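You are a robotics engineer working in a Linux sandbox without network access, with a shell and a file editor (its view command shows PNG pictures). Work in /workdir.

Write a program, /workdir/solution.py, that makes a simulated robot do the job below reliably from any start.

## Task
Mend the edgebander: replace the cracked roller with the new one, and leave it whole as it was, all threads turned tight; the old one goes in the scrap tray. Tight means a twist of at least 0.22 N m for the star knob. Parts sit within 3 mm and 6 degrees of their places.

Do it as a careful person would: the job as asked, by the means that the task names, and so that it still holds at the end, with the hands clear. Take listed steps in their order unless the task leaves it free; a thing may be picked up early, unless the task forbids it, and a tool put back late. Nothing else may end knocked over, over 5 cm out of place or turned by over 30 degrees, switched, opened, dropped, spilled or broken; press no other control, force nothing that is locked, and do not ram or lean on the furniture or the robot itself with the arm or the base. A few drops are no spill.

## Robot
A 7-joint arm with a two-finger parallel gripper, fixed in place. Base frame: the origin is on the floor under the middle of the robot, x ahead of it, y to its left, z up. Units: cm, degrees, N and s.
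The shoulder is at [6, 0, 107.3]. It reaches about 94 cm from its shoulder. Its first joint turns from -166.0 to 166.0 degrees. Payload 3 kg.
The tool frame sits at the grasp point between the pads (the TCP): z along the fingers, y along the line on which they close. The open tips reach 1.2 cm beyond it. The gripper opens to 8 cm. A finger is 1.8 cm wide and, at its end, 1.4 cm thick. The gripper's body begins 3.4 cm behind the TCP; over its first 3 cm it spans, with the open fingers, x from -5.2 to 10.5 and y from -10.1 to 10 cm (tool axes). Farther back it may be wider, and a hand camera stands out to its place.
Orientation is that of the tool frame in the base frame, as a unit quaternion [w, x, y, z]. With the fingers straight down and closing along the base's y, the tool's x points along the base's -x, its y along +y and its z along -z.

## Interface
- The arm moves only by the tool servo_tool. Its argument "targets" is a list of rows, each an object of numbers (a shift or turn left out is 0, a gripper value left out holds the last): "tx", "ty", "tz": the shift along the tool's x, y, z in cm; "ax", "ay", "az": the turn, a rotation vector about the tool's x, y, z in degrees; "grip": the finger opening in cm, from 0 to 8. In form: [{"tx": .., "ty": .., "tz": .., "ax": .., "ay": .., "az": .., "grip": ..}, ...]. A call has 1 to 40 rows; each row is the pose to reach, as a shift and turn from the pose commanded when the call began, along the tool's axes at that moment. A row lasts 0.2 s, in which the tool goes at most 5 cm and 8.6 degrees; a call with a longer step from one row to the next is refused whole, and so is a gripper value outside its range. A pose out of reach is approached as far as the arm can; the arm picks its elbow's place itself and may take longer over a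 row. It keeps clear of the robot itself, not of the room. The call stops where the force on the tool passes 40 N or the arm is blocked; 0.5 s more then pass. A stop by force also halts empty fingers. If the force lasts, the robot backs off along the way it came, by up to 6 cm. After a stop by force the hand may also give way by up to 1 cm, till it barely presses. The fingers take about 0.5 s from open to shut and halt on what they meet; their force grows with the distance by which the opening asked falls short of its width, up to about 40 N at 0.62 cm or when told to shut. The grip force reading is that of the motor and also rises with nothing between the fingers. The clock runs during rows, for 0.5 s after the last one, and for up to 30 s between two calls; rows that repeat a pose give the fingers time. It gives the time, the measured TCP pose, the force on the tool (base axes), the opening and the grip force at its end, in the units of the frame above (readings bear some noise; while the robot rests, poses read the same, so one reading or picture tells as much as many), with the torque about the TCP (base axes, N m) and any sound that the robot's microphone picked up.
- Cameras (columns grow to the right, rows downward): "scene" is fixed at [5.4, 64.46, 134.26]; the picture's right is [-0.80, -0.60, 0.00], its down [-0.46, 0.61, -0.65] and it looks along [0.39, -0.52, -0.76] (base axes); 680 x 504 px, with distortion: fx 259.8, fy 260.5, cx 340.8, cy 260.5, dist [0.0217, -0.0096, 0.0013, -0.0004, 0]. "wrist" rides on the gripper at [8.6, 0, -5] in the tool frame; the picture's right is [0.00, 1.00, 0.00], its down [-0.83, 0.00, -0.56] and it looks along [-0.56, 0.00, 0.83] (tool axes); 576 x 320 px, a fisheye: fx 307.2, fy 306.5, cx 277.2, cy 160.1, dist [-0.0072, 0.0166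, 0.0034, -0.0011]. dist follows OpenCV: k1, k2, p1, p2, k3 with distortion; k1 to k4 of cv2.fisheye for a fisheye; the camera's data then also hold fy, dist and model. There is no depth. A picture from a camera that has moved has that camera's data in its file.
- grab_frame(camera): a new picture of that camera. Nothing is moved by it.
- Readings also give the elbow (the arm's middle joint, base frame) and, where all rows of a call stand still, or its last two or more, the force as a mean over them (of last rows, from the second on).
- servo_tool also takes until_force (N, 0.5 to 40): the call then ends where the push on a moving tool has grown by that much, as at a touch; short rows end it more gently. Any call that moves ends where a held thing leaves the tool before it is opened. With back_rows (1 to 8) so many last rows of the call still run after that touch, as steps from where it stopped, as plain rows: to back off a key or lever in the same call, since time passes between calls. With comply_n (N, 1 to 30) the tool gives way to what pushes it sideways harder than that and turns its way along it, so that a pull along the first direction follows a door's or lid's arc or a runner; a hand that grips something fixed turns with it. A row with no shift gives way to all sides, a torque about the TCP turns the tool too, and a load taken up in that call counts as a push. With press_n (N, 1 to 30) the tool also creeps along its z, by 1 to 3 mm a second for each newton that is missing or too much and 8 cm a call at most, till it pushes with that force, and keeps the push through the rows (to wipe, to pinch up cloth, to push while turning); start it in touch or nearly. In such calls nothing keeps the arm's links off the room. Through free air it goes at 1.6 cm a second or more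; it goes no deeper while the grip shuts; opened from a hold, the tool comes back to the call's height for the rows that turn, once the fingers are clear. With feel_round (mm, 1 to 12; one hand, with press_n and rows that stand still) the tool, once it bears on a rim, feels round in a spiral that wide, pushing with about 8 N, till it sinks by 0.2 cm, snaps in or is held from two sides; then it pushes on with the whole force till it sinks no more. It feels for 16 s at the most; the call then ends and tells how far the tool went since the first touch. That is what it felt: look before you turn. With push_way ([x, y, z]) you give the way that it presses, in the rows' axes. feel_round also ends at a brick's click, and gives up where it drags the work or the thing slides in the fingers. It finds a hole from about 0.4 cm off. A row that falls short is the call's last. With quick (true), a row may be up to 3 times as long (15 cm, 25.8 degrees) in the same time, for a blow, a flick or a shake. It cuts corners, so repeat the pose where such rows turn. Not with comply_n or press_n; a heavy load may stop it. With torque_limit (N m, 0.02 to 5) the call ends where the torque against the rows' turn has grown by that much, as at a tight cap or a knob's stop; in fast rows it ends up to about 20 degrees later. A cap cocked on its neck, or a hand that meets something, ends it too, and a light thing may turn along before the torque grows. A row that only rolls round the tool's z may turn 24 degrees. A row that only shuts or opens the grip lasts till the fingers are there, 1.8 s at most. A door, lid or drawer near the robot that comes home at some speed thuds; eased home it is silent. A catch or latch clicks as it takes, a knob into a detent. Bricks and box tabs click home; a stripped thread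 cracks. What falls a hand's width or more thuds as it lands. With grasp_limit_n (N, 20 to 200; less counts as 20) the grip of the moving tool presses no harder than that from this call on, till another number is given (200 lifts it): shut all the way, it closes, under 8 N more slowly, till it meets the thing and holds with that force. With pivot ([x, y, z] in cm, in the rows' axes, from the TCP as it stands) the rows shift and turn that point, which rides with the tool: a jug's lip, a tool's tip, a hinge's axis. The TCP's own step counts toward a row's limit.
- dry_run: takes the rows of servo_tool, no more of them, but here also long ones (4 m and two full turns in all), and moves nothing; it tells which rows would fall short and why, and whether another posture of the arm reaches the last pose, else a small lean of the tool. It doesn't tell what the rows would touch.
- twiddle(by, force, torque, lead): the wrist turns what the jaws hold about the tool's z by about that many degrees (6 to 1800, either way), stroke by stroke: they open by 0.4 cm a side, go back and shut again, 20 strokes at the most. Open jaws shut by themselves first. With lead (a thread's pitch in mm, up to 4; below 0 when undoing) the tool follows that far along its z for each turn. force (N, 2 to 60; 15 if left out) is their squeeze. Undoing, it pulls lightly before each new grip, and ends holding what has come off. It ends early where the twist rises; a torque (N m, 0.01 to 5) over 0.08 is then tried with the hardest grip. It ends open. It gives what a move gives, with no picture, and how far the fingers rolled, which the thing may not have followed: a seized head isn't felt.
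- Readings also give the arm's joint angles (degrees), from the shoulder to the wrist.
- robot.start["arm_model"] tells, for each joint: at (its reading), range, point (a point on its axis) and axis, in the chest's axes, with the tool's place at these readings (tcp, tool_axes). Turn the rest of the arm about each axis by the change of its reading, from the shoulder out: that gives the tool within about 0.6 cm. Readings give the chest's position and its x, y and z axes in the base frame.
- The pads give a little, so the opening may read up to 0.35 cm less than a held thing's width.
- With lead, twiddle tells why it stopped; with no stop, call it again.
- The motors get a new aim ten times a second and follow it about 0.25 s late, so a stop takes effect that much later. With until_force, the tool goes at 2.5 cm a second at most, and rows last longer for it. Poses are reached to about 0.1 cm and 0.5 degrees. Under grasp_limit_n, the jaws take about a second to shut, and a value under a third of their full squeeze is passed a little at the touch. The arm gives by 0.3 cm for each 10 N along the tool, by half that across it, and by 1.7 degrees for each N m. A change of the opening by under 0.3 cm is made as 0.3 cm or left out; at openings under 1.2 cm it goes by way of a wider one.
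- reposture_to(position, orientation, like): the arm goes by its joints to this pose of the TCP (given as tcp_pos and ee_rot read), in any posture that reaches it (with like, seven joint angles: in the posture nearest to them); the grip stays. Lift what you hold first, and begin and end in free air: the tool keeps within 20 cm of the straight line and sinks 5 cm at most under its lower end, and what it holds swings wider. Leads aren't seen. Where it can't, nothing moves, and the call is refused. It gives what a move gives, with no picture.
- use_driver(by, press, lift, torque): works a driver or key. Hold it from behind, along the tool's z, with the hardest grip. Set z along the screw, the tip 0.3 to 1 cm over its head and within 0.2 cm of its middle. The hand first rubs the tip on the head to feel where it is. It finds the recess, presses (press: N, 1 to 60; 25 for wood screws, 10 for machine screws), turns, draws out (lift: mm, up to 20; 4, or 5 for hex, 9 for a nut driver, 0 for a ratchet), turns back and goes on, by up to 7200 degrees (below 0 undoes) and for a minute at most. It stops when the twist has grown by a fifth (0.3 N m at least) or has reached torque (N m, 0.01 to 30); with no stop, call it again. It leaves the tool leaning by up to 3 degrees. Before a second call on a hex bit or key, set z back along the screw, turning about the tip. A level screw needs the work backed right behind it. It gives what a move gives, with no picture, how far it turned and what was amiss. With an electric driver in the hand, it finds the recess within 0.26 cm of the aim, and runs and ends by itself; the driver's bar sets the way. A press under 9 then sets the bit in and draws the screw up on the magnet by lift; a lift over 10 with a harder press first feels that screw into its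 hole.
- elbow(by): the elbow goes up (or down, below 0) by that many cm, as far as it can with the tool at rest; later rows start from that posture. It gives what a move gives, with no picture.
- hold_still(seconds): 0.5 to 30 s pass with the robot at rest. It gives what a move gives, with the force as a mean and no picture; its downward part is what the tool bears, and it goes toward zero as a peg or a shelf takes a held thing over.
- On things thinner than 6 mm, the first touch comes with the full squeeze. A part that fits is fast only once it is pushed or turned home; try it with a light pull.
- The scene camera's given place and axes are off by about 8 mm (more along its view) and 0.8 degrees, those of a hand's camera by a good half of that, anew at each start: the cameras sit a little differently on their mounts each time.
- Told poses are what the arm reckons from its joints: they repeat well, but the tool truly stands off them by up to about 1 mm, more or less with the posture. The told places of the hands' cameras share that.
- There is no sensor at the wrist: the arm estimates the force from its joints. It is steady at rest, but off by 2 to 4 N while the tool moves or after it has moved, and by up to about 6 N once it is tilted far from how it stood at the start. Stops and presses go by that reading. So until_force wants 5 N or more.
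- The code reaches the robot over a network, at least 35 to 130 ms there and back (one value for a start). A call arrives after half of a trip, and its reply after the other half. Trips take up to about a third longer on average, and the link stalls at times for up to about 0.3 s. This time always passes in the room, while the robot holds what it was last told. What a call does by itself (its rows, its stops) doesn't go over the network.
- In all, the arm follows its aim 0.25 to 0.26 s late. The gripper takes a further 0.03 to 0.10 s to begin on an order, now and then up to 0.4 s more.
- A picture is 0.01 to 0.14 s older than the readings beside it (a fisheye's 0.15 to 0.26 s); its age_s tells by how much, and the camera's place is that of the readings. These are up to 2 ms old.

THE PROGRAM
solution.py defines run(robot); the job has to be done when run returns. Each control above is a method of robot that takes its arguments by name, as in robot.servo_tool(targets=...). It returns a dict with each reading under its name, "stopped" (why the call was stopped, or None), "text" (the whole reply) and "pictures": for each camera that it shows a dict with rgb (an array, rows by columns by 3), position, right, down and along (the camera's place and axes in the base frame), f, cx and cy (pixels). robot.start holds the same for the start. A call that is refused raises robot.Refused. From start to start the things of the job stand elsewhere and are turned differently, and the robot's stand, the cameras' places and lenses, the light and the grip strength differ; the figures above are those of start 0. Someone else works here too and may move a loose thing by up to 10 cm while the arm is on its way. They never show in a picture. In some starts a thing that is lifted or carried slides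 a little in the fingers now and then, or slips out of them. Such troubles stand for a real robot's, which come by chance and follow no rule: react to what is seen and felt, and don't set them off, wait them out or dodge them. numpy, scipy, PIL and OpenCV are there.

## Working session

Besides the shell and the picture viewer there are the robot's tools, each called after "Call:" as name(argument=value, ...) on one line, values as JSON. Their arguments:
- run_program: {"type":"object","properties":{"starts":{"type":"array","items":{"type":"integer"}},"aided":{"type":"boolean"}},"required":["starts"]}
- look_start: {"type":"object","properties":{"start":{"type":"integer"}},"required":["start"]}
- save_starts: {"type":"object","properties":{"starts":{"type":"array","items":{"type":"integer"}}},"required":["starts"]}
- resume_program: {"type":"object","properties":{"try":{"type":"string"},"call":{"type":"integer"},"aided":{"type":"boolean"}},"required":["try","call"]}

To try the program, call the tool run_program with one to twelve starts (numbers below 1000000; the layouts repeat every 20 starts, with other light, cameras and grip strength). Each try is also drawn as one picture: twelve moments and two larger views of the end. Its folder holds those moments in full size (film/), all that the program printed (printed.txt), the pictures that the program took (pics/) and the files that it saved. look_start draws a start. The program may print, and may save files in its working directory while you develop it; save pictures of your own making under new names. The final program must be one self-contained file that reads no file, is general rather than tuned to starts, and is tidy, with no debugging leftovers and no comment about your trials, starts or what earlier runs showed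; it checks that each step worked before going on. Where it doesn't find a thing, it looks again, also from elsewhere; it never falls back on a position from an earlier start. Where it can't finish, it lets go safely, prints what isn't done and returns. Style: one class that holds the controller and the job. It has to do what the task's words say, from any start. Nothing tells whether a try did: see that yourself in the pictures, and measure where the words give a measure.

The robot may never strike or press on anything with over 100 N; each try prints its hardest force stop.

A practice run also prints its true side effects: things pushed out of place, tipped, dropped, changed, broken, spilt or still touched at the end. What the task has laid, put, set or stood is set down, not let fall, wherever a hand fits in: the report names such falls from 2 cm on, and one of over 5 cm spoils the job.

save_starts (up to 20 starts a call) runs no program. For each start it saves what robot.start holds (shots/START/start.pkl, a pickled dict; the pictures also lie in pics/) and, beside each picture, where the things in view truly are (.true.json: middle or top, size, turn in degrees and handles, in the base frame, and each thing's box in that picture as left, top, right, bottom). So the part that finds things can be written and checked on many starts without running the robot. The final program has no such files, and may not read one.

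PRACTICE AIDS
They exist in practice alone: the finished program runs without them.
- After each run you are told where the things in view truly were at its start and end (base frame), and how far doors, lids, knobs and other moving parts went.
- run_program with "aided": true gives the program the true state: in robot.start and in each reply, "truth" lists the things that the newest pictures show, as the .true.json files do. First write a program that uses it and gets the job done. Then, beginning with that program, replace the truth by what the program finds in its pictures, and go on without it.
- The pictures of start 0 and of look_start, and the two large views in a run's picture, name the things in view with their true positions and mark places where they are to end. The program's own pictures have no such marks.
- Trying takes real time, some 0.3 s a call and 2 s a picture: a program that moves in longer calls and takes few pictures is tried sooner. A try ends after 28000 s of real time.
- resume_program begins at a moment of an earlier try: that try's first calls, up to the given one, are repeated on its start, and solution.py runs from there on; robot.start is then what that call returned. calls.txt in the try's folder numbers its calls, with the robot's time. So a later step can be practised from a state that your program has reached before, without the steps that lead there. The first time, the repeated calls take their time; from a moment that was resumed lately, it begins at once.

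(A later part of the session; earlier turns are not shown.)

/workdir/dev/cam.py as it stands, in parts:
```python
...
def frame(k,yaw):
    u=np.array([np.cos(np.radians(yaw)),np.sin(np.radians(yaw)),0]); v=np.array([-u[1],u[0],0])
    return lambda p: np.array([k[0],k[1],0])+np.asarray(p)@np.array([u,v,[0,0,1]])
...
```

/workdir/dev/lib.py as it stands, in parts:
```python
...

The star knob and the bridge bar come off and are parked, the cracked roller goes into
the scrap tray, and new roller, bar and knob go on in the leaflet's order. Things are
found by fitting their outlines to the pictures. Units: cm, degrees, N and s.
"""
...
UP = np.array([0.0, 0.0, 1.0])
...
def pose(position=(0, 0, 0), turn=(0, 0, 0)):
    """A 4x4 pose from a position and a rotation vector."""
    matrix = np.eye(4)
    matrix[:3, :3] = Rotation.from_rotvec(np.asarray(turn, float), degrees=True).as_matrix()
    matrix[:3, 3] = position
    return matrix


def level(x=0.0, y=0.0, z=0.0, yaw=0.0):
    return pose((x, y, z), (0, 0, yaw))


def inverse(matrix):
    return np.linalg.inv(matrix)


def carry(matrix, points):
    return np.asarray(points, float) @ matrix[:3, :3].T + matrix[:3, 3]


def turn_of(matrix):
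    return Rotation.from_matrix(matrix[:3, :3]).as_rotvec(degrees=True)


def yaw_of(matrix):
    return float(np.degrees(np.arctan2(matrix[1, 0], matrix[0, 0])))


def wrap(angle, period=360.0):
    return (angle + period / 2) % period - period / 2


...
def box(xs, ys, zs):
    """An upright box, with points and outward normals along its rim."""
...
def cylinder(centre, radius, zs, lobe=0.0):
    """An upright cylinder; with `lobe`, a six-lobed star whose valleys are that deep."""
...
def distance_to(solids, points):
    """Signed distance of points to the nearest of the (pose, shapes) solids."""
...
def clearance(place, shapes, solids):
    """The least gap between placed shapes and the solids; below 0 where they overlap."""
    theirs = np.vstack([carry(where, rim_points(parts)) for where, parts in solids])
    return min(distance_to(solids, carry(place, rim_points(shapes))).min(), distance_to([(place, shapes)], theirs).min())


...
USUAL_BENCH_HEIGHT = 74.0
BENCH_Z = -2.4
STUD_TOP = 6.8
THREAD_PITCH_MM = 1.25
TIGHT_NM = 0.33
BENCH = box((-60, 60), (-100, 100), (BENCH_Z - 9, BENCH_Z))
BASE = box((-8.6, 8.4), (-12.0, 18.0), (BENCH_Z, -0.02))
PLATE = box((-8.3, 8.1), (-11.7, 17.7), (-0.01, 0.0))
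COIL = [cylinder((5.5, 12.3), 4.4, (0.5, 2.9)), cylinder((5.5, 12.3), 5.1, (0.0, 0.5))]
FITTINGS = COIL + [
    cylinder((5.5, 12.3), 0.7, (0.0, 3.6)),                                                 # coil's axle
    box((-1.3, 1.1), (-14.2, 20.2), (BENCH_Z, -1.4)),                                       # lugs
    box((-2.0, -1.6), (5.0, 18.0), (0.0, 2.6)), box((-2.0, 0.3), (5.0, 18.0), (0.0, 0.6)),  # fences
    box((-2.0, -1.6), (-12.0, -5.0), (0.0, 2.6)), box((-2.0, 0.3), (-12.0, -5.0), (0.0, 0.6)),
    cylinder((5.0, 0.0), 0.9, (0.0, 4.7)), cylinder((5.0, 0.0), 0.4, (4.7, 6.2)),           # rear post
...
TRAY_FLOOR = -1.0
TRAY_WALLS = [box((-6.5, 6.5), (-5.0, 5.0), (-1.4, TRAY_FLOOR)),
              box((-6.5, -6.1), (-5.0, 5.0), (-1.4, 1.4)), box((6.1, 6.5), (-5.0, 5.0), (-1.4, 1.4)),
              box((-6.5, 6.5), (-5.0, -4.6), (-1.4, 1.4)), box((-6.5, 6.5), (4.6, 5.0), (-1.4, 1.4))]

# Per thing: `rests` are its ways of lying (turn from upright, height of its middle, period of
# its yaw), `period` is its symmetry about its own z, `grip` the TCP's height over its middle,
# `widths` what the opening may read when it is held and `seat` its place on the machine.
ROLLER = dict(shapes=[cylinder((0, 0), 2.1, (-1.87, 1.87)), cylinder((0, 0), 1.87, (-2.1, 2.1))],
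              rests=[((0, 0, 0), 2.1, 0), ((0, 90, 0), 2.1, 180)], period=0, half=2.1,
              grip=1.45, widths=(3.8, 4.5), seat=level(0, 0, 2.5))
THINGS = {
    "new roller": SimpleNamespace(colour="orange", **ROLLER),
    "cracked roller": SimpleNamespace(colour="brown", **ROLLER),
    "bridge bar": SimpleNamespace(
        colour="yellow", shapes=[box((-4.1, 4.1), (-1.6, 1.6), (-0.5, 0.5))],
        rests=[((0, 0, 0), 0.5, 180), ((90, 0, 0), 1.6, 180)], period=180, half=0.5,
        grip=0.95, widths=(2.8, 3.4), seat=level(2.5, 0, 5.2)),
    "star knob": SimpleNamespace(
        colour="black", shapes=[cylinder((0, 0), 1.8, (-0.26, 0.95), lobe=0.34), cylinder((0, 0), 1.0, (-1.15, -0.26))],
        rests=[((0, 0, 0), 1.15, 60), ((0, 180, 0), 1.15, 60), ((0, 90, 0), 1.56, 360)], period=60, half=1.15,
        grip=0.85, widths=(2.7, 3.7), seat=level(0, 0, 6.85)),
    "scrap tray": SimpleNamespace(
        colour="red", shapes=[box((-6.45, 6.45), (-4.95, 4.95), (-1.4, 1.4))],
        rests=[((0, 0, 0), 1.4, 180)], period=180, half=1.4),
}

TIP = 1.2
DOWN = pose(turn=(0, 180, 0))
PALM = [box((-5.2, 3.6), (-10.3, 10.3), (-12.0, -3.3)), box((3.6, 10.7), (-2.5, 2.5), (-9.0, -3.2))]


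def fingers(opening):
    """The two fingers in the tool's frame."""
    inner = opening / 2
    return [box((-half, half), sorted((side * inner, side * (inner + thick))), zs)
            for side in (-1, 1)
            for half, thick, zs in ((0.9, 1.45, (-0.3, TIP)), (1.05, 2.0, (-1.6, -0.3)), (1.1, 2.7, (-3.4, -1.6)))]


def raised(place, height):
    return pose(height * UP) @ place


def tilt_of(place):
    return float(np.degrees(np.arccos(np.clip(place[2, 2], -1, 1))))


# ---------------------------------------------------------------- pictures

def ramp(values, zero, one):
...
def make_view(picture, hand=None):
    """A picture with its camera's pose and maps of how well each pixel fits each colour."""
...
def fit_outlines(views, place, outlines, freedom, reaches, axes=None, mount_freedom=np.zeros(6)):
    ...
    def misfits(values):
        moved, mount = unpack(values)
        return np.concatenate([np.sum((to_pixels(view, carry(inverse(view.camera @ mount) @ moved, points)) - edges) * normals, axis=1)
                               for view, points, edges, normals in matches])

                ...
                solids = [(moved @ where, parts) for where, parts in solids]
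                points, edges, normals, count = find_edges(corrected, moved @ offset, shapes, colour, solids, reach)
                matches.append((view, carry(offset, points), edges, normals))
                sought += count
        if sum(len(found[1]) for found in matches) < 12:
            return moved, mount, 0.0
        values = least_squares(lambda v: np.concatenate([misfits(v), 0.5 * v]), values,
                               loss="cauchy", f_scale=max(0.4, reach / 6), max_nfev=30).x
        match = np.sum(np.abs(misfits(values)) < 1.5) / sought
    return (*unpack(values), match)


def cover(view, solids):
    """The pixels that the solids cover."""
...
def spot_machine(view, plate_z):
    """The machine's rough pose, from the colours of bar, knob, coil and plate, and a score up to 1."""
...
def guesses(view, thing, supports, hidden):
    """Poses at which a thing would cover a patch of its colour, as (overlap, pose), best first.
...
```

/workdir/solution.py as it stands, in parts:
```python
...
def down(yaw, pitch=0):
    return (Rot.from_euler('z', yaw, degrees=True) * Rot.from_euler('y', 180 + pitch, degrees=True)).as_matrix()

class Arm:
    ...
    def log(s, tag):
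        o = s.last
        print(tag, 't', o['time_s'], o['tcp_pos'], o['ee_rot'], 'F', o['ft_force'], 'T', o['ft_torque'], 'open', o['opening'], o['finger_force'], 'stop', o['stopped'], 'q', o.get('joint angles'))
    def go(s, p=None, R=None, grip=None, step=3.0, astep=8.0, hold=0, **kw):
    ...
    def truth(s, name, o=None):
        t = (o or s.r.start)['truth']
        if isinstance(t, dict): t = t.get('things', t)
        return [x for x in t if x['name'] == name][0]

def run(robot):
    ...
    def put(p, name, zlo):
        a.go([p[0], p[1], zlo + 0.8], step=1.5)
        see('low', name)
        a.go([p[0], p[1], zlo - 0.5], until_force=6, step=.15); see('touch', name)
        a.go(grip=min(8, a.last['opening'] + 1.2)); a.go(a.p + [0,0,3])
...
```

View /tmp/a.png

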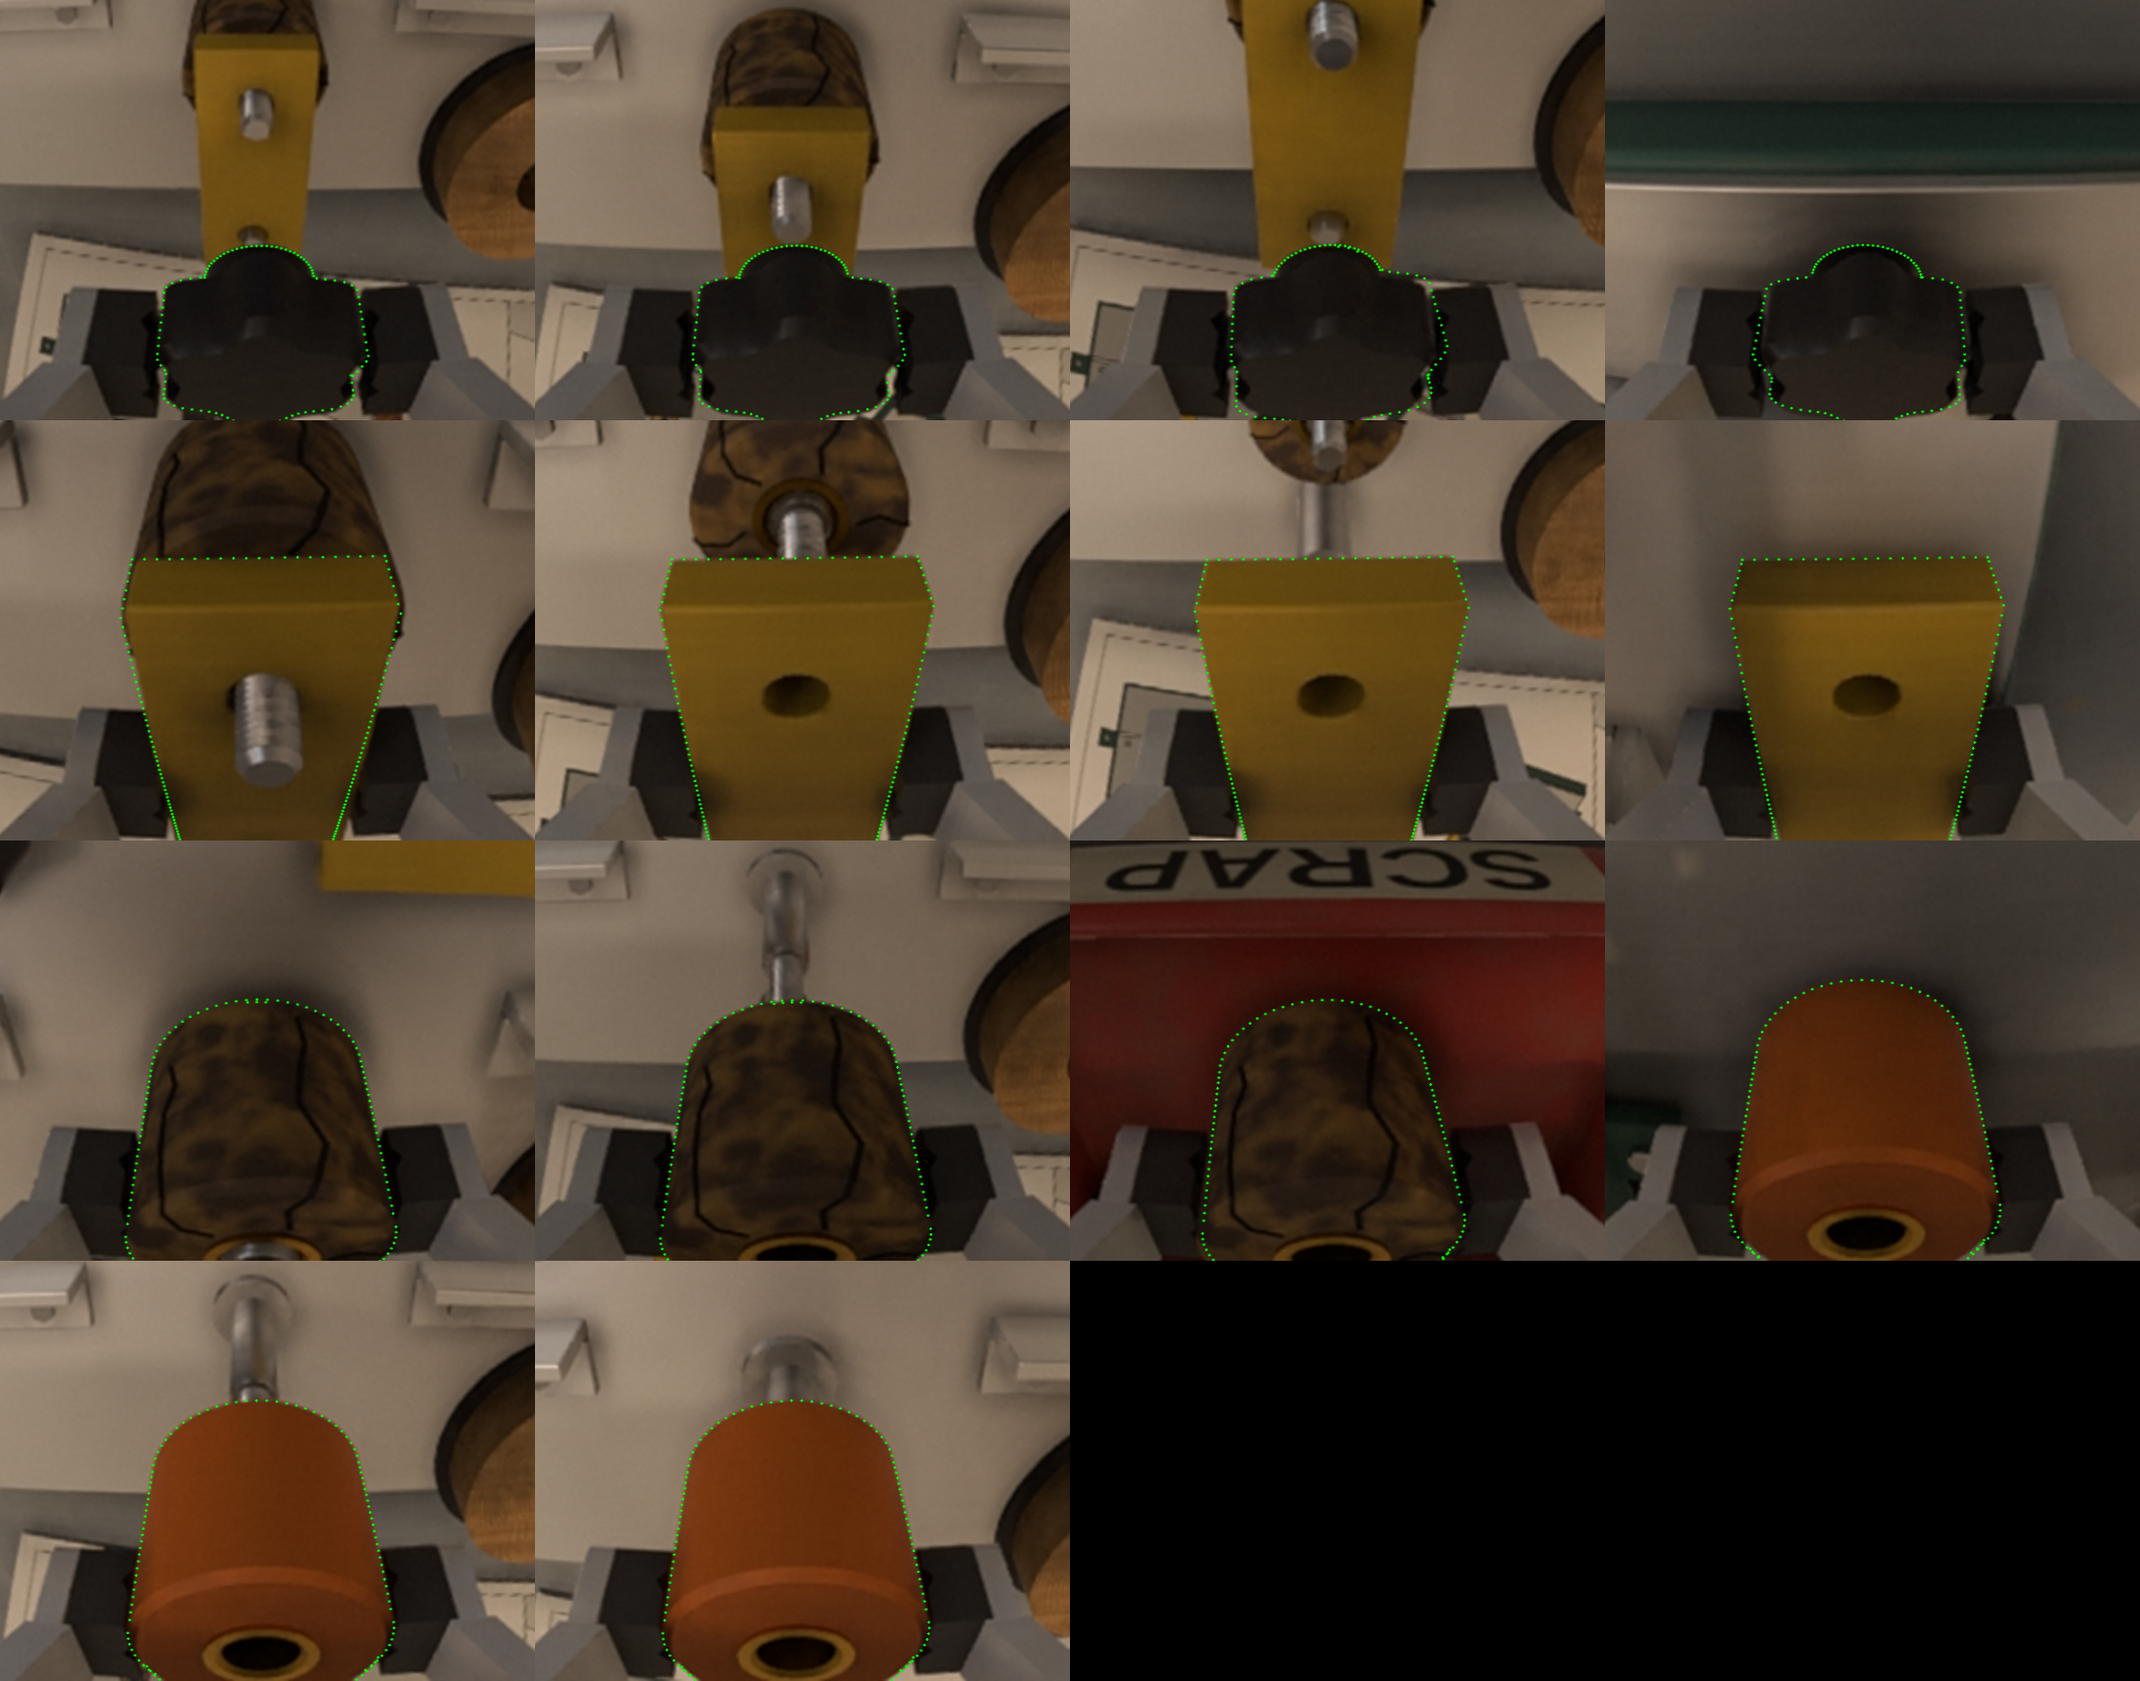

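```bash
cd /workdir && python3 - <<'E'
import re
p='src/b_model.py'; s=open(p).read()
s=s[:s.index('# Per thing:')]+'''# Per thing: `rests` are its ways of lying (turn from upright, height of its middle, period of
# its yaw), `period` is its symmetry about its own z, `half` half its height, `grip` the TCP's
# height over its middle, `width` what the jaws close on and `seat` its place on the machine.
NEW, OLD, BAR, KNOB, TRAY = "new roller", "cracked roller", "bridge bar", "star knob", "scrap tray"
ROLLER = dict(shapes=[cylinder((0, 0), 2.1, (-1.87, 1.87)), cylinder((0, 0), 1.87, (-2.1, 2.1))],
              rests=[((0, 0, 0), 2.1, 0), ((0, 90, 0), 2.1, 180)], period=0, half=2.1,
              grip=1.45, width=4.2, seat=level(0, 0, 2.5))
THINGS = {
    NEW: SimpleNamespace(colour="orange", **ROLLER),
    OLD: SimpleNamespace(colour="brown", **ROLLER),
    BAR: SimpleNamespace(
        colour="yellow", shapes=[box((-4.1, 4.1), (-1.6, 1.6), (-0.5, 0.5))],
        rests=[((0, 0, 0), 0.5, 180), ((90, 0, 0), 1.6, 180)], period=180, half=0.5,
        grip=0.95, width=3.2, seat=level(2.5, 0, 5.2)),
    KNOB: SimpleNamespace(
        colour="black", shapes=[cylinder((0, 0), 1.8, (-0.26, 0.95), lobe=0.34), cylinder((0, 0), 1.0, (-1.15, -0.26))],
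        rests=[((0, 0, 0), 1.15, 60), ((0, 180, 0), 1.15, 60), ((0, 90, 0), 1.56, 360)], period=60, half=1.15,
        grip=0.85, width=3.4, seat=level(0, 0, 6.85)),
    TRAY: SimpleNamespace(
        colour="red", shapes=[box((-6.45, 6.45), (-4.95, 4.95), (-1.4, 1.4))],
        rests=[((0, 0, 0), 1.4, 180)], period=180, half=1.4),
}

TIP = 1.2
DOWN = pose(turn=(0, 180, 0))
PALM = [box((-5.2, 3.6), (-10.3, 10.3), (-12.0, -3.3)), box((3.6, 10.7), (-2.5, 2.5), (-9.0, -3.2))]

# Places of the hand (x, y, z, yaw) in the machine's frame, and free places on its plate.
SURVEY_POSES = [(0, 0, 20, 0), (-1, 6, 13, 0), (0, 0, 13, 75), (-1, -6, 13, 0), (0, 0, 13, -75), (0, 0, 12, 0)]
LOOKOUTS = [(-10, 22, 24, 0), (-10, -4, 24, 0), (-6, 38, 24, 0), (2, 12, 24, 60), (2, 6, 24, -60), (-20, 10, 26, 0)]
PARKING = [(x, y) for x in (-6.2, -5.4) for y in (-9.6, -7, -3, 1, 5, 9, 12, 15)]


def fingers(opening):
    """The two fingers in the tool's frame."""
    inner = opening / 2
    return [box((-half, half), sorted((side * inner, side * (inner + thick))), zs)
            for side in (-1, 1)
            for half, thick, zs in ((0.9, 1.45, (-0.3, TIP)), (1.05, 2.0, (-1.6, -0.3)), (1.1, 2.7, (-3.4, -1.6)))]


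'''
open(p,'w').write(s)
p='src/a_geom.py'; s=open(p).read()
s=s.replace('''def inverse(matrix):''','''def raised(place, height):
    return pose(height * UP) @ place


def spun(place, yaw):
    """A pose turned about the plumb line through its origin."""
    return level(*place[:3, 3], yaw) @ pose(-place[:3, 3]) @ place


def inverse(matrix):''')
s=s.replace('''def wrap(angle''','''def tilt_of(matrix):
    return float(np.degrees(np.arccos(np.clip(matrix[2, 2], -1, 1))))


def azimuth_of(matrix):
    return float(np.degrees(np.arctan2(matrix[1, 3], matrix[0, 3])))


def apart(first, second):
    return float(np.linalg.norm(first[:3, 3] - second[:3, 3]))


def wrap(angle''')
open(p,'w').write(s)
p='src/c_vision.py'; s=open(p).read()
s=s.replace("match = np.sum(np.abs(misfits(values)) < 1.5) / sought","match = np.sum(np.abs(misfits(values)) < 1.5) / max(sought, 50)")
open(p,'w').write(s)
E
cat > src/d_job.py <<'E'
# ---------------------------------------------------------------- the controller and the job

class Setback(Exception):
    """A step did not work out; it is begun afresh from what can be seen."""


class Mender:
    """Moves the arm, keeps track of the things and does the job."""

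    def __init__(self, robot):
        self.robot = robot
        self.reading = robot.start
        self.mount = np.eye(4)      # correction of the hand camera's told pose
        self.machine = None
        self.places = {}            # where the things were last seen
        self.held = None            # the name of the thing in the hand
        self.hold = None            # its pose in the tool's frame

    # ------------------------------------------------------------ moving

    @property
    def tool(self):
        turn = Rotation.from_quat(np.roll(self.reading["ee_rot"], -1))
        return pose(self.reading["tcp_pos"], turn.as_rotvec(degrees=True))

    @property
    def held_place(self):
        return self.tool @ self.hold

    def work(self, control, **arguments):
        """Work one of the robot's controls and keep its readings; True if nothing stopped it."""
        self.reading = control(**arguments)
        if self.held and self.reading["opening"] < THINGS[self.held].width - 1.5:
            name, self.places[self.held], self.held = self.held, self.held_place, None
            raise Setback(f"the {name} slipped out of the fingers")
        return not self.reading["stopped"]

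    def rows(self, steps, **options):
        rows = [dict(zip(("tx", "ty", "tz", "ax", "ay", "az"), map(float, step))) for step in steps]
        return self.work(self.robot.servo_tool, targets=rows, **options)

    def move(self, goal, speed=14.0, **options):
        """Take the tool straight to a pose, eased unless it feels its way; True if it got there."""
        shift = inverse(self.tool) @ goal
        way, turn = shift[:3, 3], turn_of(shift)
        count = int(min(max(np.linalg.norm(way) / speed, np.linalg.norm(turn) / 26) / 0.2 + 1, 39))
        shares = np.append(np.arange(1, count + 1) / count, 1)
        if "until_force" not in options:
            shares = shares ** 2 * (3 - 2 * shares)
        return self.rows(np.outer(shares, [*way, *turn]), **options)

    def go(self, goal, speed=14.0, **options):
        if not self.move(goal, speed, **options):
            raise Setback(f"the hand did not get through ({self.reading['stopped']})")

    def settle(self, goal):
        """Work off what is left between the tool and a pose that it has nearly reached."""
        for _ in range(3):
            if apart(self.tool, goal) > 0.03 or np.linalg.norm(turn_of(inverse(self.tool) @ goal)) > 0.25:
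                self.go(goal, speed=2.0)

    def feel(self, goal, force=6.0, speed=0.75):
        """Creep towards a pose till something pushes back; True if it did."""
        return not self.move(goal, speed, until_force=force)

    def open(self, opening):
        self.held = None
        if abs(opening - self.reading["opening"]) > 0.15:
            self.work(self.robot.servo_tool, targets=[{"grip": float(min(opening, 8))}])

    def shut(self, width):
        """Close the jaws, in small steps where they are to meet a thing of this width."""
        steps = np.arange(min(self.reading["opening"] - 0.35, width + 0.35), width - 0.8, -0.35)
        if not self.work(self.robot.servo_tool, targets=[{"grip": float(grip)} for grip in [*steps, 0]]):
            self.work(self.robot.servo_tool, targets=[{"grip": 0}])

    def roll_at(self, tool):
        """Roughly what the last joint reads with the tool at a pose, and how far that is from its stops."""
        low, high = self.robot.start["arm_model"]["range"][-1]
        off_middle = wrap(azimuth_of(tool) - yaw_of(tool @ DOWN) - (low + high) / 2)
        return (low + high) / 2 + off_middle, (high - low) / 2 - abs(off_middle)

    def solids(self, but=None):
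        things = [(place, TRAY_WALLS if name == TRAY else THINGS[name].shapes)
                  for name, place in self.places.items() if name != but]
        return [] if self.machine is None else [(self.machine, [BENCH, BASE, *FITTINGS]), *things]

    def room(self, tool, opening, but=None):
        return clearance(tool, PALM + fingers(opening), self.solids(but))

    def safe_height(self, start, goal):
        """The TCP's height at which the hand and what it holds get from one pose to the other."""
        height = max(start[2, 3], goal[2, 3])
        if self.machine is None:
            return height
        if not self.held:
            return max(height, self.machine[2, 3] + 11)
        way, turn, solids = goal[:3, 3] - start[:3, 3], turn_of(inverse(start) @ goal), self.solids()
        for share in np.linspace(0, 1, int(np.linalg.norm(way) / 1.5 + np.linalg.norm(turn) / 15) + 2):
            tool = pose(share * way) @ start @ pose(turn=share * turn)
            tool[2, 3] = height
            while min(self.room(tool, self.reading["opening"]), clearance(tool @ self.hold, THINGS[self.held].shapes, solids)) < 0.8:
                tool[2, 3] = height = height + 0.4
        return height

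    def travel(self, goal, opening=None):
        """Go up, across and down to a pose, turning the wrist the way that it can go."""
        height = self.safe_height(self.tool, goal)
        speed = 10.0 if self.held else 14.0
        if height > self.tool[2, 3] + 0.15:
            self.go(raised(self.tool, height - self.tool[2, 3]), speed / 2)
        if opening is not None:
            self.open(opening)
        rough = azimuth_of(goal) - azimuth_of(self.tool) - self.roll_at(goal)[0] + self.reading["joint angles"][-1]
        swing = rough + wrap(yaw_of(goal) - yaw_of(self.tool) - rough)
        if abs(swing) > 150:
            self.go(spun(self.tool, swing / 2))
        if apart(self.tool, raised(goal, height - goal[2, 3])) > 0.3 or abs(swing) > 1 or abs(tilt_of(goal) - tilt_of(self.tool)) > 1:
            self.go(raised(goal, height - goal[2, 3]), speed)
        if height > goal[2, 3] + 0.15:
            self.go(goal, speed / 2)

    # ------------------------------------------------------------ seeing

    def look(self, camera="wrist"):
        picture = self.robot.grab_frame(camera=camera)["pictures"][camera]
        if camera != "wrist":
            return make_view(picture)
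        view = make_view(picture, [(self.tool, fingers(self.reading["opening"]))])
        view.camera = view.camera @ self.mount
        return view

    def machine_outlines(self, names):
        """The outlines of the plate and of the named parts in their seats, with what may hide them."""
        there = inverse(self.machine)
        solids = {name: [(there @ place, shapes) for place, shapes in self.solids(name)] for name in [None, *names]}
        if self.held:
            solids[None].append((there @ self.held_place, THINGS[self.held].shapes))
        return [(np.eye(4), [PLATE], "bright", solids[None])] + [
            (THINGS[name].seat, THINGS[name].shapes, THINGS[name].colour, solids[name]) for name in names]

    def set_machine(self, place):
        self.machine = place
        self.places = {name: place @ THINGS[name].seat for name in (OLD, BAR, KNOB)}

    def sight_machine(self):
        """Get the hand camera over the machine, looking around for it if need be."""
        plate_z = USUAL_BENCH_HEIGHT - BENCH_Z
        start = pose(self.robot.start["tcp_pos"]) @ DOWN
        for azimuth in (0, 35, -35, 70, -70):
            self.machine = None
            self.travel(raised(self.tool, start[2, 3] - self.tool[2, 3]))
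            self.travel(level(yaw=azimuth) @ start)
            for camera in ("scene", "wrist"):
                score, place = spot_machine(self.look(camera), plate_z)
                if score > 0.55:
                    self.travel(place @ level(-3, 0, 25) @ DOWN)
                    view = self.look()
                    score, place = spot_machine(view, plate_z)
                if score > 0.55:
                    self.set_machine(place)
                    place, _, match = fit_outlines([view], place, self.machine_outlines([BAR]), [2, 2, 0.5, 0, 0, 5], [20, 12, 6, 3])
                    if match > 0.35:
                        return self.set_machine(place)
        raise Setback("the edgebander is nowhere to be seen")

    def survey(self):
        """Measure the machine's pose and the hand camera's mount together, the height by a touch."""
        self.mount = np.eye(4)
        self.sight_machine()
        views = []
        for place in SURVEY_POSES:
            self.travel(self.machine @ level(*place) @ DOWN)
            views.append(self.look())
        outlines = self.machine_outlines([BAR, KNOB])
        camera_play = [0.4, 0.4, 0.4, 0.6, 0.6, 0.6]
        place, _, match = fit_outlines(views, self.machine, outlines, [1, 1, 0.4, 0, 0, 3], [20, 14, 8, 4, 3], None, camera_play)
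        if match < 0.5:
            raise Setback("the edgebander does not look as it should")
        knob_top = THINGS[KNOB].seat[2, 3] + THINGS[KNOB].half
        self.open(0)
        self.go(place @ level(z=knob_top + TIP + 1.3) @ DOWN)
        if not self.feel(place @ level(z=knob_top + TIP - 1.3) @ DOWN, speed=0.5):
            raise Setback("the fingers did not feel the star knob")
        place[2, 3] = self.tool[2, 3] - TIP - knob_top
        self.go(raised(self.tool, 2))
        place, self.mount, match = fit_outlines(views, place, outlines, [1, 1, 0, 0, 0, 3], [20, 14, 8, 4, 3, 2.5], None, camera_play)
        if match < 0.5:
            raise Setback("the edgebander does not look as it should")
        self.set_machine(place)
        self.find(NEW)
        self.find(TRAY)

    def spindle_lift(self, name, place):
        """How far above its seat a part sits on the spindle; None if it is not on the spindle."""
        if name == TRAY:
            return None
        shift = (inverse(self.machine) @ place)[:3, 3] - THINGS[name].seat[:3, 3]
        return shift[2] if np.linalg.norm(shift[:2]) < 0.6 and shift[2] > -0.6 else None

    def in_tray(self, point, margin=0.0):
        return TRAY in self.places and bool(np.all(np.abs(carry(inverse(self.places[TRAY]), point)[:2]) < np.array([6.1, 4.6]) - margin))

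    def guess(self, name, view):
        """Likely poses of a loose thing in a view, best first."""
        def on_plate(point):
            return distance_to([(self.machine, [BASE])], point * (1, 1, 0) + (self.machine[2, 3] - 1) * UP) < 0

        def on_bench(point):
            x, y, _ = carry(inverse(self.machine), point)
            return -25 < x < 25 and -30 < y < 60 and not on_plate(point) and (name == TRAY or not self.in_tray(point))

        z = self.machine[2, 3]
        supports = [(z + BENCH_Z, on_bench)]
        if name != TRAY:
            supports += [(z, on_plate), (z + BENCH_Z + THINGS[TRAY].half + TRAY_FLOOR, self.in_tray)]
        hidden = cover(view, view.hand + [(self.machine, COIL)])
        return [place for overlap, place in guesses(view, THINGS[name], supports, hidden) if overlap > 0.45]

    def measure(self, name, view, start, reaches=(14, 8, 4, 3)):
        """Fit a resting thing to a view, from a rough pose; gives how well it matches and the pose."""
        thing = THINGS[name]
        yaw = 0 if thing.period == 0 and tilt_of(start) < 5 else 10
        freedom = [1, 1, 0.03, 0, 0, yaw] if self.spindle_lift(name, start) is None else [0.04, 0.1, 0.4, 0, 0, yaw]
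        solids = [(inverse(start) @ place, shapes) for place, shapes in self.solids(name)]
        if self.held:
            solids.append((inverse(start) @ self.held_place, THINGS[self.held].shapes))
        place, _, match = fit_outlines([view], start, [(np.eye(4), thing.shapes, thing.colour, solids)], freedom, reaches,
                                       level(yaw=yaw_of(self.tool)))
        return match, place

    def recognise(self, name, view):
        """Find a thing in a near view, loose or on the spindle, and note its pose; True if it is there."""
        thing = THINGS[name]
        fits = [self.measure(name, view, self.places[name])] if name in self.places else []
        if not fits or fits[0][0] < 0.8:
            fits += [self.measure(name, view, start) for start in self.guess(name, view)[:4]]
            if name != TRAY:
                lifts = np.arange(0, STUD_TOP + thing.half - thing.seat[2, 3] + 0.4, 0.6)
                fits += [self.measure(name, view, self.machine @ thing.seat @ level(z=lift, yaw=yaw))
                         for lift in lifts for yaw in ((0, 20, 40) if name == KNOB else (0,))]
        match, place = max(fits, key=lambda fit: fit[0], default=(0, None))
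        if match > 0.55:
            self.places[name] = place
        return match > 0.55

    def inspect(self, name, rough):
        """Look at a thing from just above; True if it is there."""
        for _ in range(3):
            over = level(*rough[:2, 3], max(rough[2, 3] + 8, self.machine[2, 3] + 11), yaw_of(self.machine))
            self.travel(over @ DOWN, 7.0)
            if not self.recognise(name, self.look()):
                return False
            if apart(rough, self.places[name]) < 4:
                return True
            rough = self.places[name]
        return False

    def find(self, name):
        """Look for a thing where it was last, then from the lookouts; gives its pose."""
        if name in self.places and self.inspect(name, self.places[name]):
            return self.places[name]
        self.places.pop(name, None)
        tried = []
        for lookout in LOOKOUTS:
            self.travel(self.machine @ level(*lookout) @ DOWN, 8.0)
            for rough in self.guess(name, self.look())[:3] + self.guess(name, self.look("scene"))[:2]:
                if all(apart(rough, other) > 3 for other in tried):
                    tried.append(rough)
                    if self.inspect(name, rough):
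                        return self.places[name]
        raise Setback(f"the {name} is nowhere to be seen")

    def confirm(self, name):
        """Measure once more a thing that the hand is about to take; gives its pose."""
        match, place = self.measure(name, self.look(), self.places[name])
        if match < 0.45 or apart(place, self.places[name]) > 0.8:
            raise Setback(f"the {name} is no longer where it was")
        self.places[name] = place
        return place

    def fit_held(self, view, freedom):
        thing = THINGS[self.held]
        place, _, match = fit_outlines([view], self.held_place, [(np.eye(4), thing.shapes, thing.colour, [])],
                                       freedom, (16, 8, 4, 3), self.tool)
        return match, inverse(self.tool) @ place

    # ------------------------------------------------------------ handling

    def plan_grasp(self, name):
        """The tool's pose in the thing's frame and the opening that leave the hand most room."""
        thing, place = THINGS[name], self.places[name]
        yaws = {0: range(0, 360, 15), 60: range(30, 390, 60), 180: (0, 180)}[thing.period]
        best = (-np.inf, None, None)
        for pitch in (0, -15, 15, -30):
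            for yaw in yaws:
                grasp = level(z=thing.grip + abs(pitch) / 100, yaw=yaw) @ pose(turn=(0, pitch, 0)) @ DOWN
                tool = place @ grasp
                cost = abs(wrap(yaw_of(tool @ DOWN) - yaw_of(self.machine))) / 300 + abs(pitch) / 40
                for spare in (2.0, 1.0):
                    if self.roll_at(tool)[1] > 15 and 0.6 - cost > best[0]:
                        room = self.room(raised(tool, 0.35), thing.width + spare, name)
                        score = min(room, 0.6) - cost - (2 - spare) / 10
                        if room > 0.15 and score > best[0]:
                            best = (score, grasp, thing.width + spare)
        if best[1] is None:
            raise Setback(f"the fingers have no room around the {name}")
        return best[1:]

    def take_hold(self, name):
        """Close the fingers on a thing that has just been found, looking at it on the way down."""
        thing = THINGS[name]
        grasp, opening = self.plan_grasp(name)
        self.travel(raised(self.places[name] @ grasp, 5.5), opening)
        self.go(raised(self.confirm(name) @ grasp, 2.5), 2.5, until_force=8)
        self.go(self.confirm(name) @ grasp, 1.5, until_force=8)
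        self.settle(self.places[name] @ grasp)
        self.shut(thing.width)
        if abs(self.reading["opening"] - thing.width) > 0.65:
            self.open(opening)
            raise Setback(f"the fingers missed the {name}")
        self.held, self.hold = name, inverse(self.tool) @ self.places.pop(name)
        self.hold[1, 3] = 0
        self.hold = self.fit_held(self.look(), [0.1, 0.05, 0, 0, 0, 10 if name == KNOB else 2 if name == BAR else 0])[1]

    def unscrew(self):
        """Undo the held knob till it is off its thread and still in the fingers."""
        for _ in range(6):
            self.held = None
            self.work(self.robot.twiddle, by=-1080, lead=-THREAD_PITCH_MM, torque=1.0)
            if "come off" in self.reading["text"]:
                self.shut(THINGS[KNOB].width)
                self.held = KNOB
                return
        self.places[KNOB] = self.held_place
        raise Setback("the star knob does not come off")

    def pick(self, name):
        """Take a thing that has just been found and lift it free."""
        thing = THINGS[name]
        on_spindle = self.spindle_lift(name, self.places[name]) is not None
        self.take_hold(name)
        if on_spindle and name == KNOB:
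            self.unscrew()
        lift = self.machine[2, 3] + STUD_TOP + thing.half + 0.9 - self.held_place[2, 3] if on_spindle else 1.0
        self.go(raised(self.tool, lift), 2.5)

    def set_down(self, place):
        """Lower the held thing onto its place, let go of it and draw back."""
        name = self.held
        self.travel(raised(place, 1.0) @ inverse(self.hold))
        touched = self.feel(raised(place, -0.6) @ inverse(self.hold))
        if not touched or self.held_place[2, 3] > place[2, 3] + 0.7:
            raise Setback(f"the {name} found nothing to stand on")
        self.release(place)

    def release(self, place):
        self.places[self.held] = place
        self.open(self.reading["opening"] + 1.2)
        self.go(raised(self.tool, 3), 5)

    def facing(self, place, yaw=0.0):
        """The held thing's place, turned as its shape allows to bring the hand near a yaw on the machine."""
        turn = wrap(yaw_of(self.machine) + yaw - yaw_of(place @ inverse(self.hold) @ DOWN))
        return spun(place, turn - (wrap(turn, 180) if self.held == BAR else 0))

    def park(self):
        """Set the held thing down on the plate, where it and the hand have most room."""
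        thing = THINGS[self.held]

        def worth(place):
            tool = place @ inverse(self.hold)
            beside = clearance(raised(place, 1.5), thing.shapes, self.solids())
            others = min([apart(place, other) for other in self.places.values()] + [12])
            return min(self.room(raised(tool, 0.6), thing.width + 2), beside, 0.8) + others / 50

        places = [self.facing(self.machine @ level(x, y, thing.half), yaw) for x, y in PARKING for yaw in (0, 20, -20)]
        self.set_down(max(places, key=worth))

    def lower_onto_spindle(self):
        """Bring the held part over the spindle, aim by a picture of both and lower it as far as it goes."""
        thing = THINGS[self.held]
        entry = STUD_TOP + thing.half - thing.seat[2, 3]
        seat = self.facing(self.machine @ thing.seat)
        self.travel(raised(seat, entry + 0.9) @ inverse(self.hold))
        view = self.look()
        match, hold = self.fit_held(view, [0.2, 0.05, 0, 0, 0, 0 if thing.period == 0 else 2])
        if match < 0.5:
            raise Setback(f"the {self.held} has slid in the fingers")
        self.hold = hold
        machine, _, match = fit_outlines([view], self.machine, self.machine_outlines([]), [0.1, 0.1, 0, 0, 0, 0], (6, 4, 3))
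        if match > 0.4:
            seat = machine @ inverse(self.machine) @ seat
        self.settle(raised(seat, entry + 0.4) @ inverse(self.hold))
        self.feel(raised(self.tool, -1.2), 7, 0.5)
        return seat

    def push_home(self, seat):
        """Slide the held part down the spindle, feeling round where it catches."""
        for _ in range(6):
            before = self.held_place[2, 3] - seat[2, 3]
            self.feel(raised(self.tool, -before - 0.3), 8, 1.0)
            left = self.held_place[2, 3] - seat[2, 3]
            if left < 0.2:
                return
            if before - left < 0.15:
                self.rows(np.zeros((2, 6)), press_n=10, feel_round=4, push_way=list(-self.tool[2, :3]))
        raise Setback(f"the {self.held} does not go down the spindle")

    # ------------------------------------------------------------ the steps

    def take_off(self, name):
        if self.spindle_lift(name, self.find(name)) is not None:
            self.pick(name)
            self.park()

    def scrap_old_roller(self):
        self.find(TRAY)
        if not self.in_tray(self.find(OLD)[:3, 3]):
            self.pick(OLD)
            self.set_down(self.facing(raised(self.places[TRAY], TRAY_FLOOR + THINGS[OLD].half)))
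            self.find(TRAY)
            if not self.in_tray(self.find(OLD)[:3, 3]):
                raise Setback("the cracked roller is not in the scrap tray")

    def seated(self, name):
        lift = self.spindle_lift(name, self.find(name))
        return lift is not None and abs(lift) < 0.3

    def fit(self, name):
        if not self.seated(name):
            self.pick(name)
            seat = self.lower_onto_spindle()
            self.push_home(seat)
            self.release(seat)
            if not self.seated(name):
                raise Setback(f"the {name} is not in its seat")

    def fasten_knob(self):
        self.find(KNOB)
        self.pick(KNOB)
        seat = self.lower_onto_spindle()
        self.places[KNOB], self.held = seat, None
        for _ in range(5):
            if not self.work(self.robot.twiddle, by=1080, lead=THREAD_PITCH_MM, torque=TIGHT_NM):
                break
        tight = "rose to the torque" in self.reading["text"]
        if not (self.seated(KNOB) and tight):
            raise Setback("the star knob is not tight")

    def let_go(self):
        """Set down what is held, and take the open hand up."""
        for _ in range(3):
            try:
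                if self.held:
                    self.park()
                if self.machine is not None:
                    self.go(raised(self.tool, max(self.machine[2, 3] + 13 - self.tool[2, 3], 0)), 5)
                return
            except (Setback, self.robot.Refused) as trouble:
                print(f"While letting go: {trouble}.")

    def mend(self):
        steps = [("find the edgebander, the new roller and the scrap tray", self.survey, ()),
                 ("take off the star knob", self.take_off, (KNOB,)),
                 ("take off the bridge bar", self.take_off, (BAR,)),
                 ("put the cracked roller in the scrap tray", self.scrap_old_roller, ()),
                 ("fit the new roller", self.fit, (NEW,)),
                 ("fit the bridge bar", self.fit, (BAR,)),
                 ("screw the star knob tight", self.fasten_knob, ())]
        for index, (label, step, arguments) in enumerate(steps):
            for _ in range(3):
                try:
                    step(*arguments)
                    break
                except (Setback, self.robot.Refused) as trouble:
                    print(f"Setback in the step '{label}': {trouble}.")
                    self.let_go()
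            else:
                print("Not done: " + "; ".join(label for label, _, _ in steps[index:]) + ".")
                return
        self.go(raised(self.tool, 8))
        print("The edgebander is mended.")


def run(robot):
    Mender(robot).mend()
E
cat > dev/trace.py <<'E'


# ================= development only: logging =================
import pickle as _pk, functools as _ft, time as _time
_LOG = open('log.txt', 'w')
_M = [None]
_TN = {'roller': NEW, 'cracked roller': OLD, 'bridge bar': BAR, 'star knob': KNOB}
def _log(*a):
    print(*a, file=_LOG, flush=True)
def _pl(P):
    m = _M[0]
    if m is not None and m.machine is not None: P = inverse(m.machine) @ P
    return '(%.2f %.2f %.2f y%.1f t%.1f)' % (*P[:3, 3], yaw_of(P), tilt_of(P))
def _fmt(x):
    if isinstance(x, np.ndarray) and x.shape == (4, 4): return _pl(x)
    if isinstance(x, SimpleNamespace): return 'view'
    if isinstance(x, (float, np.floating)): return '%.2f' % x
    if isinstance(x, (list, tuple)): return '[' + ' '.join(map(_fmt, x[:6])) + ']'
    return str(x)
def _hp(H):
    return '(%.2f %.2f %.2f | %.1f %.1f %.1f)' % (*H[:3, 3], *turn_of(H @ DOWN))
class _Proxy:
    def __init__(s, robot):
        s._r = robot; s.start = robot.start; s.Refused = robot.Refused; s.n = 0; s.truth = {}; s.calls = 0
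    def __getattr__(s, name):
        f = getattr(s._r, name)
        def g(**k):
            s.calls += 1
            try: o = f(**k)
            except s.Refused as e:
                _log('      REFUSED', name, e); raise
            m = _M[0]
            if name == 'grab_frame':
                s.n += 1; pic = o['pictures'][k['camera']]
                _pk.dump(dict(pic=pic, tcp=m.reading['tcp_pos'], rot=m.reading['ee_rot'], opening=m.reading['opening'], truth=o.get('truth'),
                              machine=m.machine, mount=m.mount, places=dict(m.places), held=m.held, hold=m.hold), open('p%03d.pkl' % s.n, 'wb'))
                out = ''
                for t in o.get('truth') or []:
                    if t['name'] in _TN:
                        key = (t['centre'], t['yaw'], t['tilt'])
                        if s.truth.get(t['name']) != key:
                            s.truth[t['name']] = key
                            c = np.array(t['centre'], float)
                            if m.held == _TN[t['name']]:
                                out += ' TRUE-HELD %s %s t%s' % (t['name'], carry(inverse(m.tool), c).round(2), t['tilt'])
                            elif m.machine is not None:
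                                out += ' TRUE %s %s y%.0f t%s' % (t['name'], carry(inverse(m.machine), c).round(2), wrap(t['yaw'] + 90 - yaw_of(m.machine)), t['tilt'])
                            else: out += ' TRUE %s %s' % (t['name'], key)
                _log('      #%d pic %d %s%s' % (s.calls, s.n, k['camera'], out))
            else:
                q = o['ee_rot']; T = pose(o['tcp_pos'], Rotation.from_quat(np.roll(q, -1)).as_rotvec(degrees=True))
                opts = {a: b for a, b in k.items() if a != 'targets'}
                extra = [l for l in o['text'].split('chest axes')[-1].split('\n')[1:] if l.strip() and not l.startswith(('stopped', 'joints allow', 'truth', 'stops so far'))]
                _log('      #%d %s t%.0f %s %s o%.2f F%s Tz%.2f q7 %.0f %s %s' % (s.calls, name[:5], o['time_s'], opts or '', _pl(T @ DOWN), o['opening'], o['ft_force'], o['ft_torque'][2], o['joint angles'][-1],
                     'STOP ' + o['stopped'][:110] if o['stopped'] else '', ' | '.join(extra)[:400]))
            return o
        return g
def _trace(name, post=None):
    f = getattr(Mender, name)
    @_ft.wraps(f)
    def g(self, *a, **k):
        _M[0] = self
        if post is None: _log('%s %s' % (name, _fmt(a)))
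        try: r = f(self, *a, **k)
        except Setback as e:
            if not getattr(e, 'seen', 0): _log('SETBACK in', name, ':', e); e.seen = 1
            raise
        if post: 
            line = post(self, a, r)
            if line: _log('   %s %s' % (name, line))
        return r
    setattr(Mender, name, g)
for _n in 'mend survey take_off scrap_old_roller fit fasten_knob find pick unscrew park set_down lower_onto_spindle push_home let_go'.split():
    if hasattr(Mender, _n): _trace(_n)
_trace('set_machine', lambda s, a, r: '%s %.2f mount %s %s' % (s.machine[:3, 3].round(2), yaw_of(s.machine), s.mount[:3, 3].round(2), turn_of(s.mount).round(2)))
_trace('measure', lambda s, a, r: '%s %.2f %s' % (a[0], r[0], _pl(r[1])) if r[0] > 0.3 else None)
_trace('recognise', lambda s, a, r: '%s %s' % (a[0], _pl(s.places[a[0]]) if r else 'NO'))
_trace('fit_held', lambda s, a, r: '%.2f %s was %s' % (r[0], _hp(r[1]), _hp(s.hold)))
_trace('plan_grasp', lambda s, a, r: '%s' % _fmt([s.places[a[0]] @ r[0] @ DOWN, *r[1:]]))
_fo = fit_outlines
def fit_outlines(views, place, outlines, *a, **k):
    r = _fo(views, place, outlines, *a, **k)
    if outlines[0][2] == 'bright': _log('   machine fit %.2f %s' % (r[2], _pl(r[0])))
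    return r
def run(robot):
    t = _time.process_time()
    m = Mender(_Proxy(robot)); _M[0] = m
    m.mend()
    _log('cpu %.0f s' % (_time.process_time() - t))
E
cat > build.sh <<'E'
#!/bin/bash
# build.sh final | dev [extra files]
cd /workdir
cat src/a_geom.py src/b_model.py src/c_vision.py src/d_job.py > dev/lib.py
cp dev/lib.py solution.py
if [ "$1" != final ]; then shift; cat dev/trace.py "$@" >> solution.py; fi
python3 -m py_compile solution.py && wc -l dev/lib.py
E
chmod +x build.sh; ./build.sh dev; python3 -c "import pyflakes" 2>&1
```

```text
947 dev/lib.py
Traceback (most recent call last):
  File "<string>", line 1, in <module>
    import pyflakes
ModuleNotFoundError: No module named 'pyflakes'
```

Call:
run_program(starts=[2], aided=true)

```text
start 2: the program ran to its end; ended at 121 s after 69 calls; force stops 2, the hardest at 40 N; side effects: none; picture: runs/008_start2/film.png
truly, at the start (base frame, cm): roller middle [26.0, 51.9, 76.1], turned 153.0 degrees; bridge bar middle [47.4, 39.0, 81.6], turned -45.0 degrees; star knob middle [45.7, 37.2, 83.2], turned -45.0 degrees; cracked roller middle [45.7, 37.2, 78.9], turned -45.0 degrees; scrap top [17.7, 65.8, 74.4], turned -45.0 degrees; screw foot middle [55.4, 17.5, 75.6], turned -45.0 degrees; screw foot middle [61.4, 23.5, 75.6], turned -45.0 degrees; edgebander leaflet middle [59.2, 61.2, 87.3], turned -56.0 degrees; screw foot middle [67.4, 29.5, 75.6], turned -45.0 degrees; leg socket middle [61.3, 11.5, 75.7], turned -51.0 degrees
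truly, at the end (base frame, cm): roller middle [26.0, 51.9, 76.1], turned 153.0 degrees; bridge bar middle [47.4, 39.0, 81.6], turned -45.0 degrees; star knob middle [45.7, 37.2, 83.2], turned -45.0 degrees; cracked roller middle [45.7, 37.2, 78.9], turned -45.0 degrees; scrap top [17.7, 65.8, 74.4], turned -45.0 degrees; screw foot middle [61.4, 23.5, 75.6], turned -45.0 degrees; screw foot middle [55.4, 17.5, 75.6], turned -45.0 degrees; screw foot middle [67.4, 29.5, 75.6], turned -45.0 degrees; edgebander leaflet middle [59.2, 61.2, 87.3], turned -56.0 degrees; screw foot middle [73.4, 35.5, 75.6], turned -45.0 degrees; leg socket middle [67.3, 17.5, 75.7], turned -47.0 degrees; leg socket middle [61.3, 11.5, 75.7], turned -51.0 degrees; leg socket middle [73.3, 23.5, 75.7], turned -43.0 degrees; leg socket middle [79.3, 29.6, 75.7], turned -39.0 degrees; scrap tray middle [17.7, 65.8, 75.4], turned -45.0 degrees
Setback in the step 'find the edgebander, the new roller and the scrap tray': the fingers did not feel the star knob.
Setback in the step 'find the edgebander, the new roller and the scrap tray': the hand did not get through (stopped in row 3: the force on the tool passed its limit at 40 N (the readings are from after the stop); the commanded pose is now the measured one).
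Setback in the step 'find the edgebander, the new roller and the scrap tray': the hand did not get through (stopped in row 3: the force on the tool passed its limit at 40 N (the readings are from after the stop); the commanded pose is now the measured one).
Not done: find the edgebander, the new roller and the scrap tray; take off the star knob; take off the bridge bar; put the cracked roller in the scrap tray; fit the new roller; fit the bridge bar; screw the star knob tight.
```

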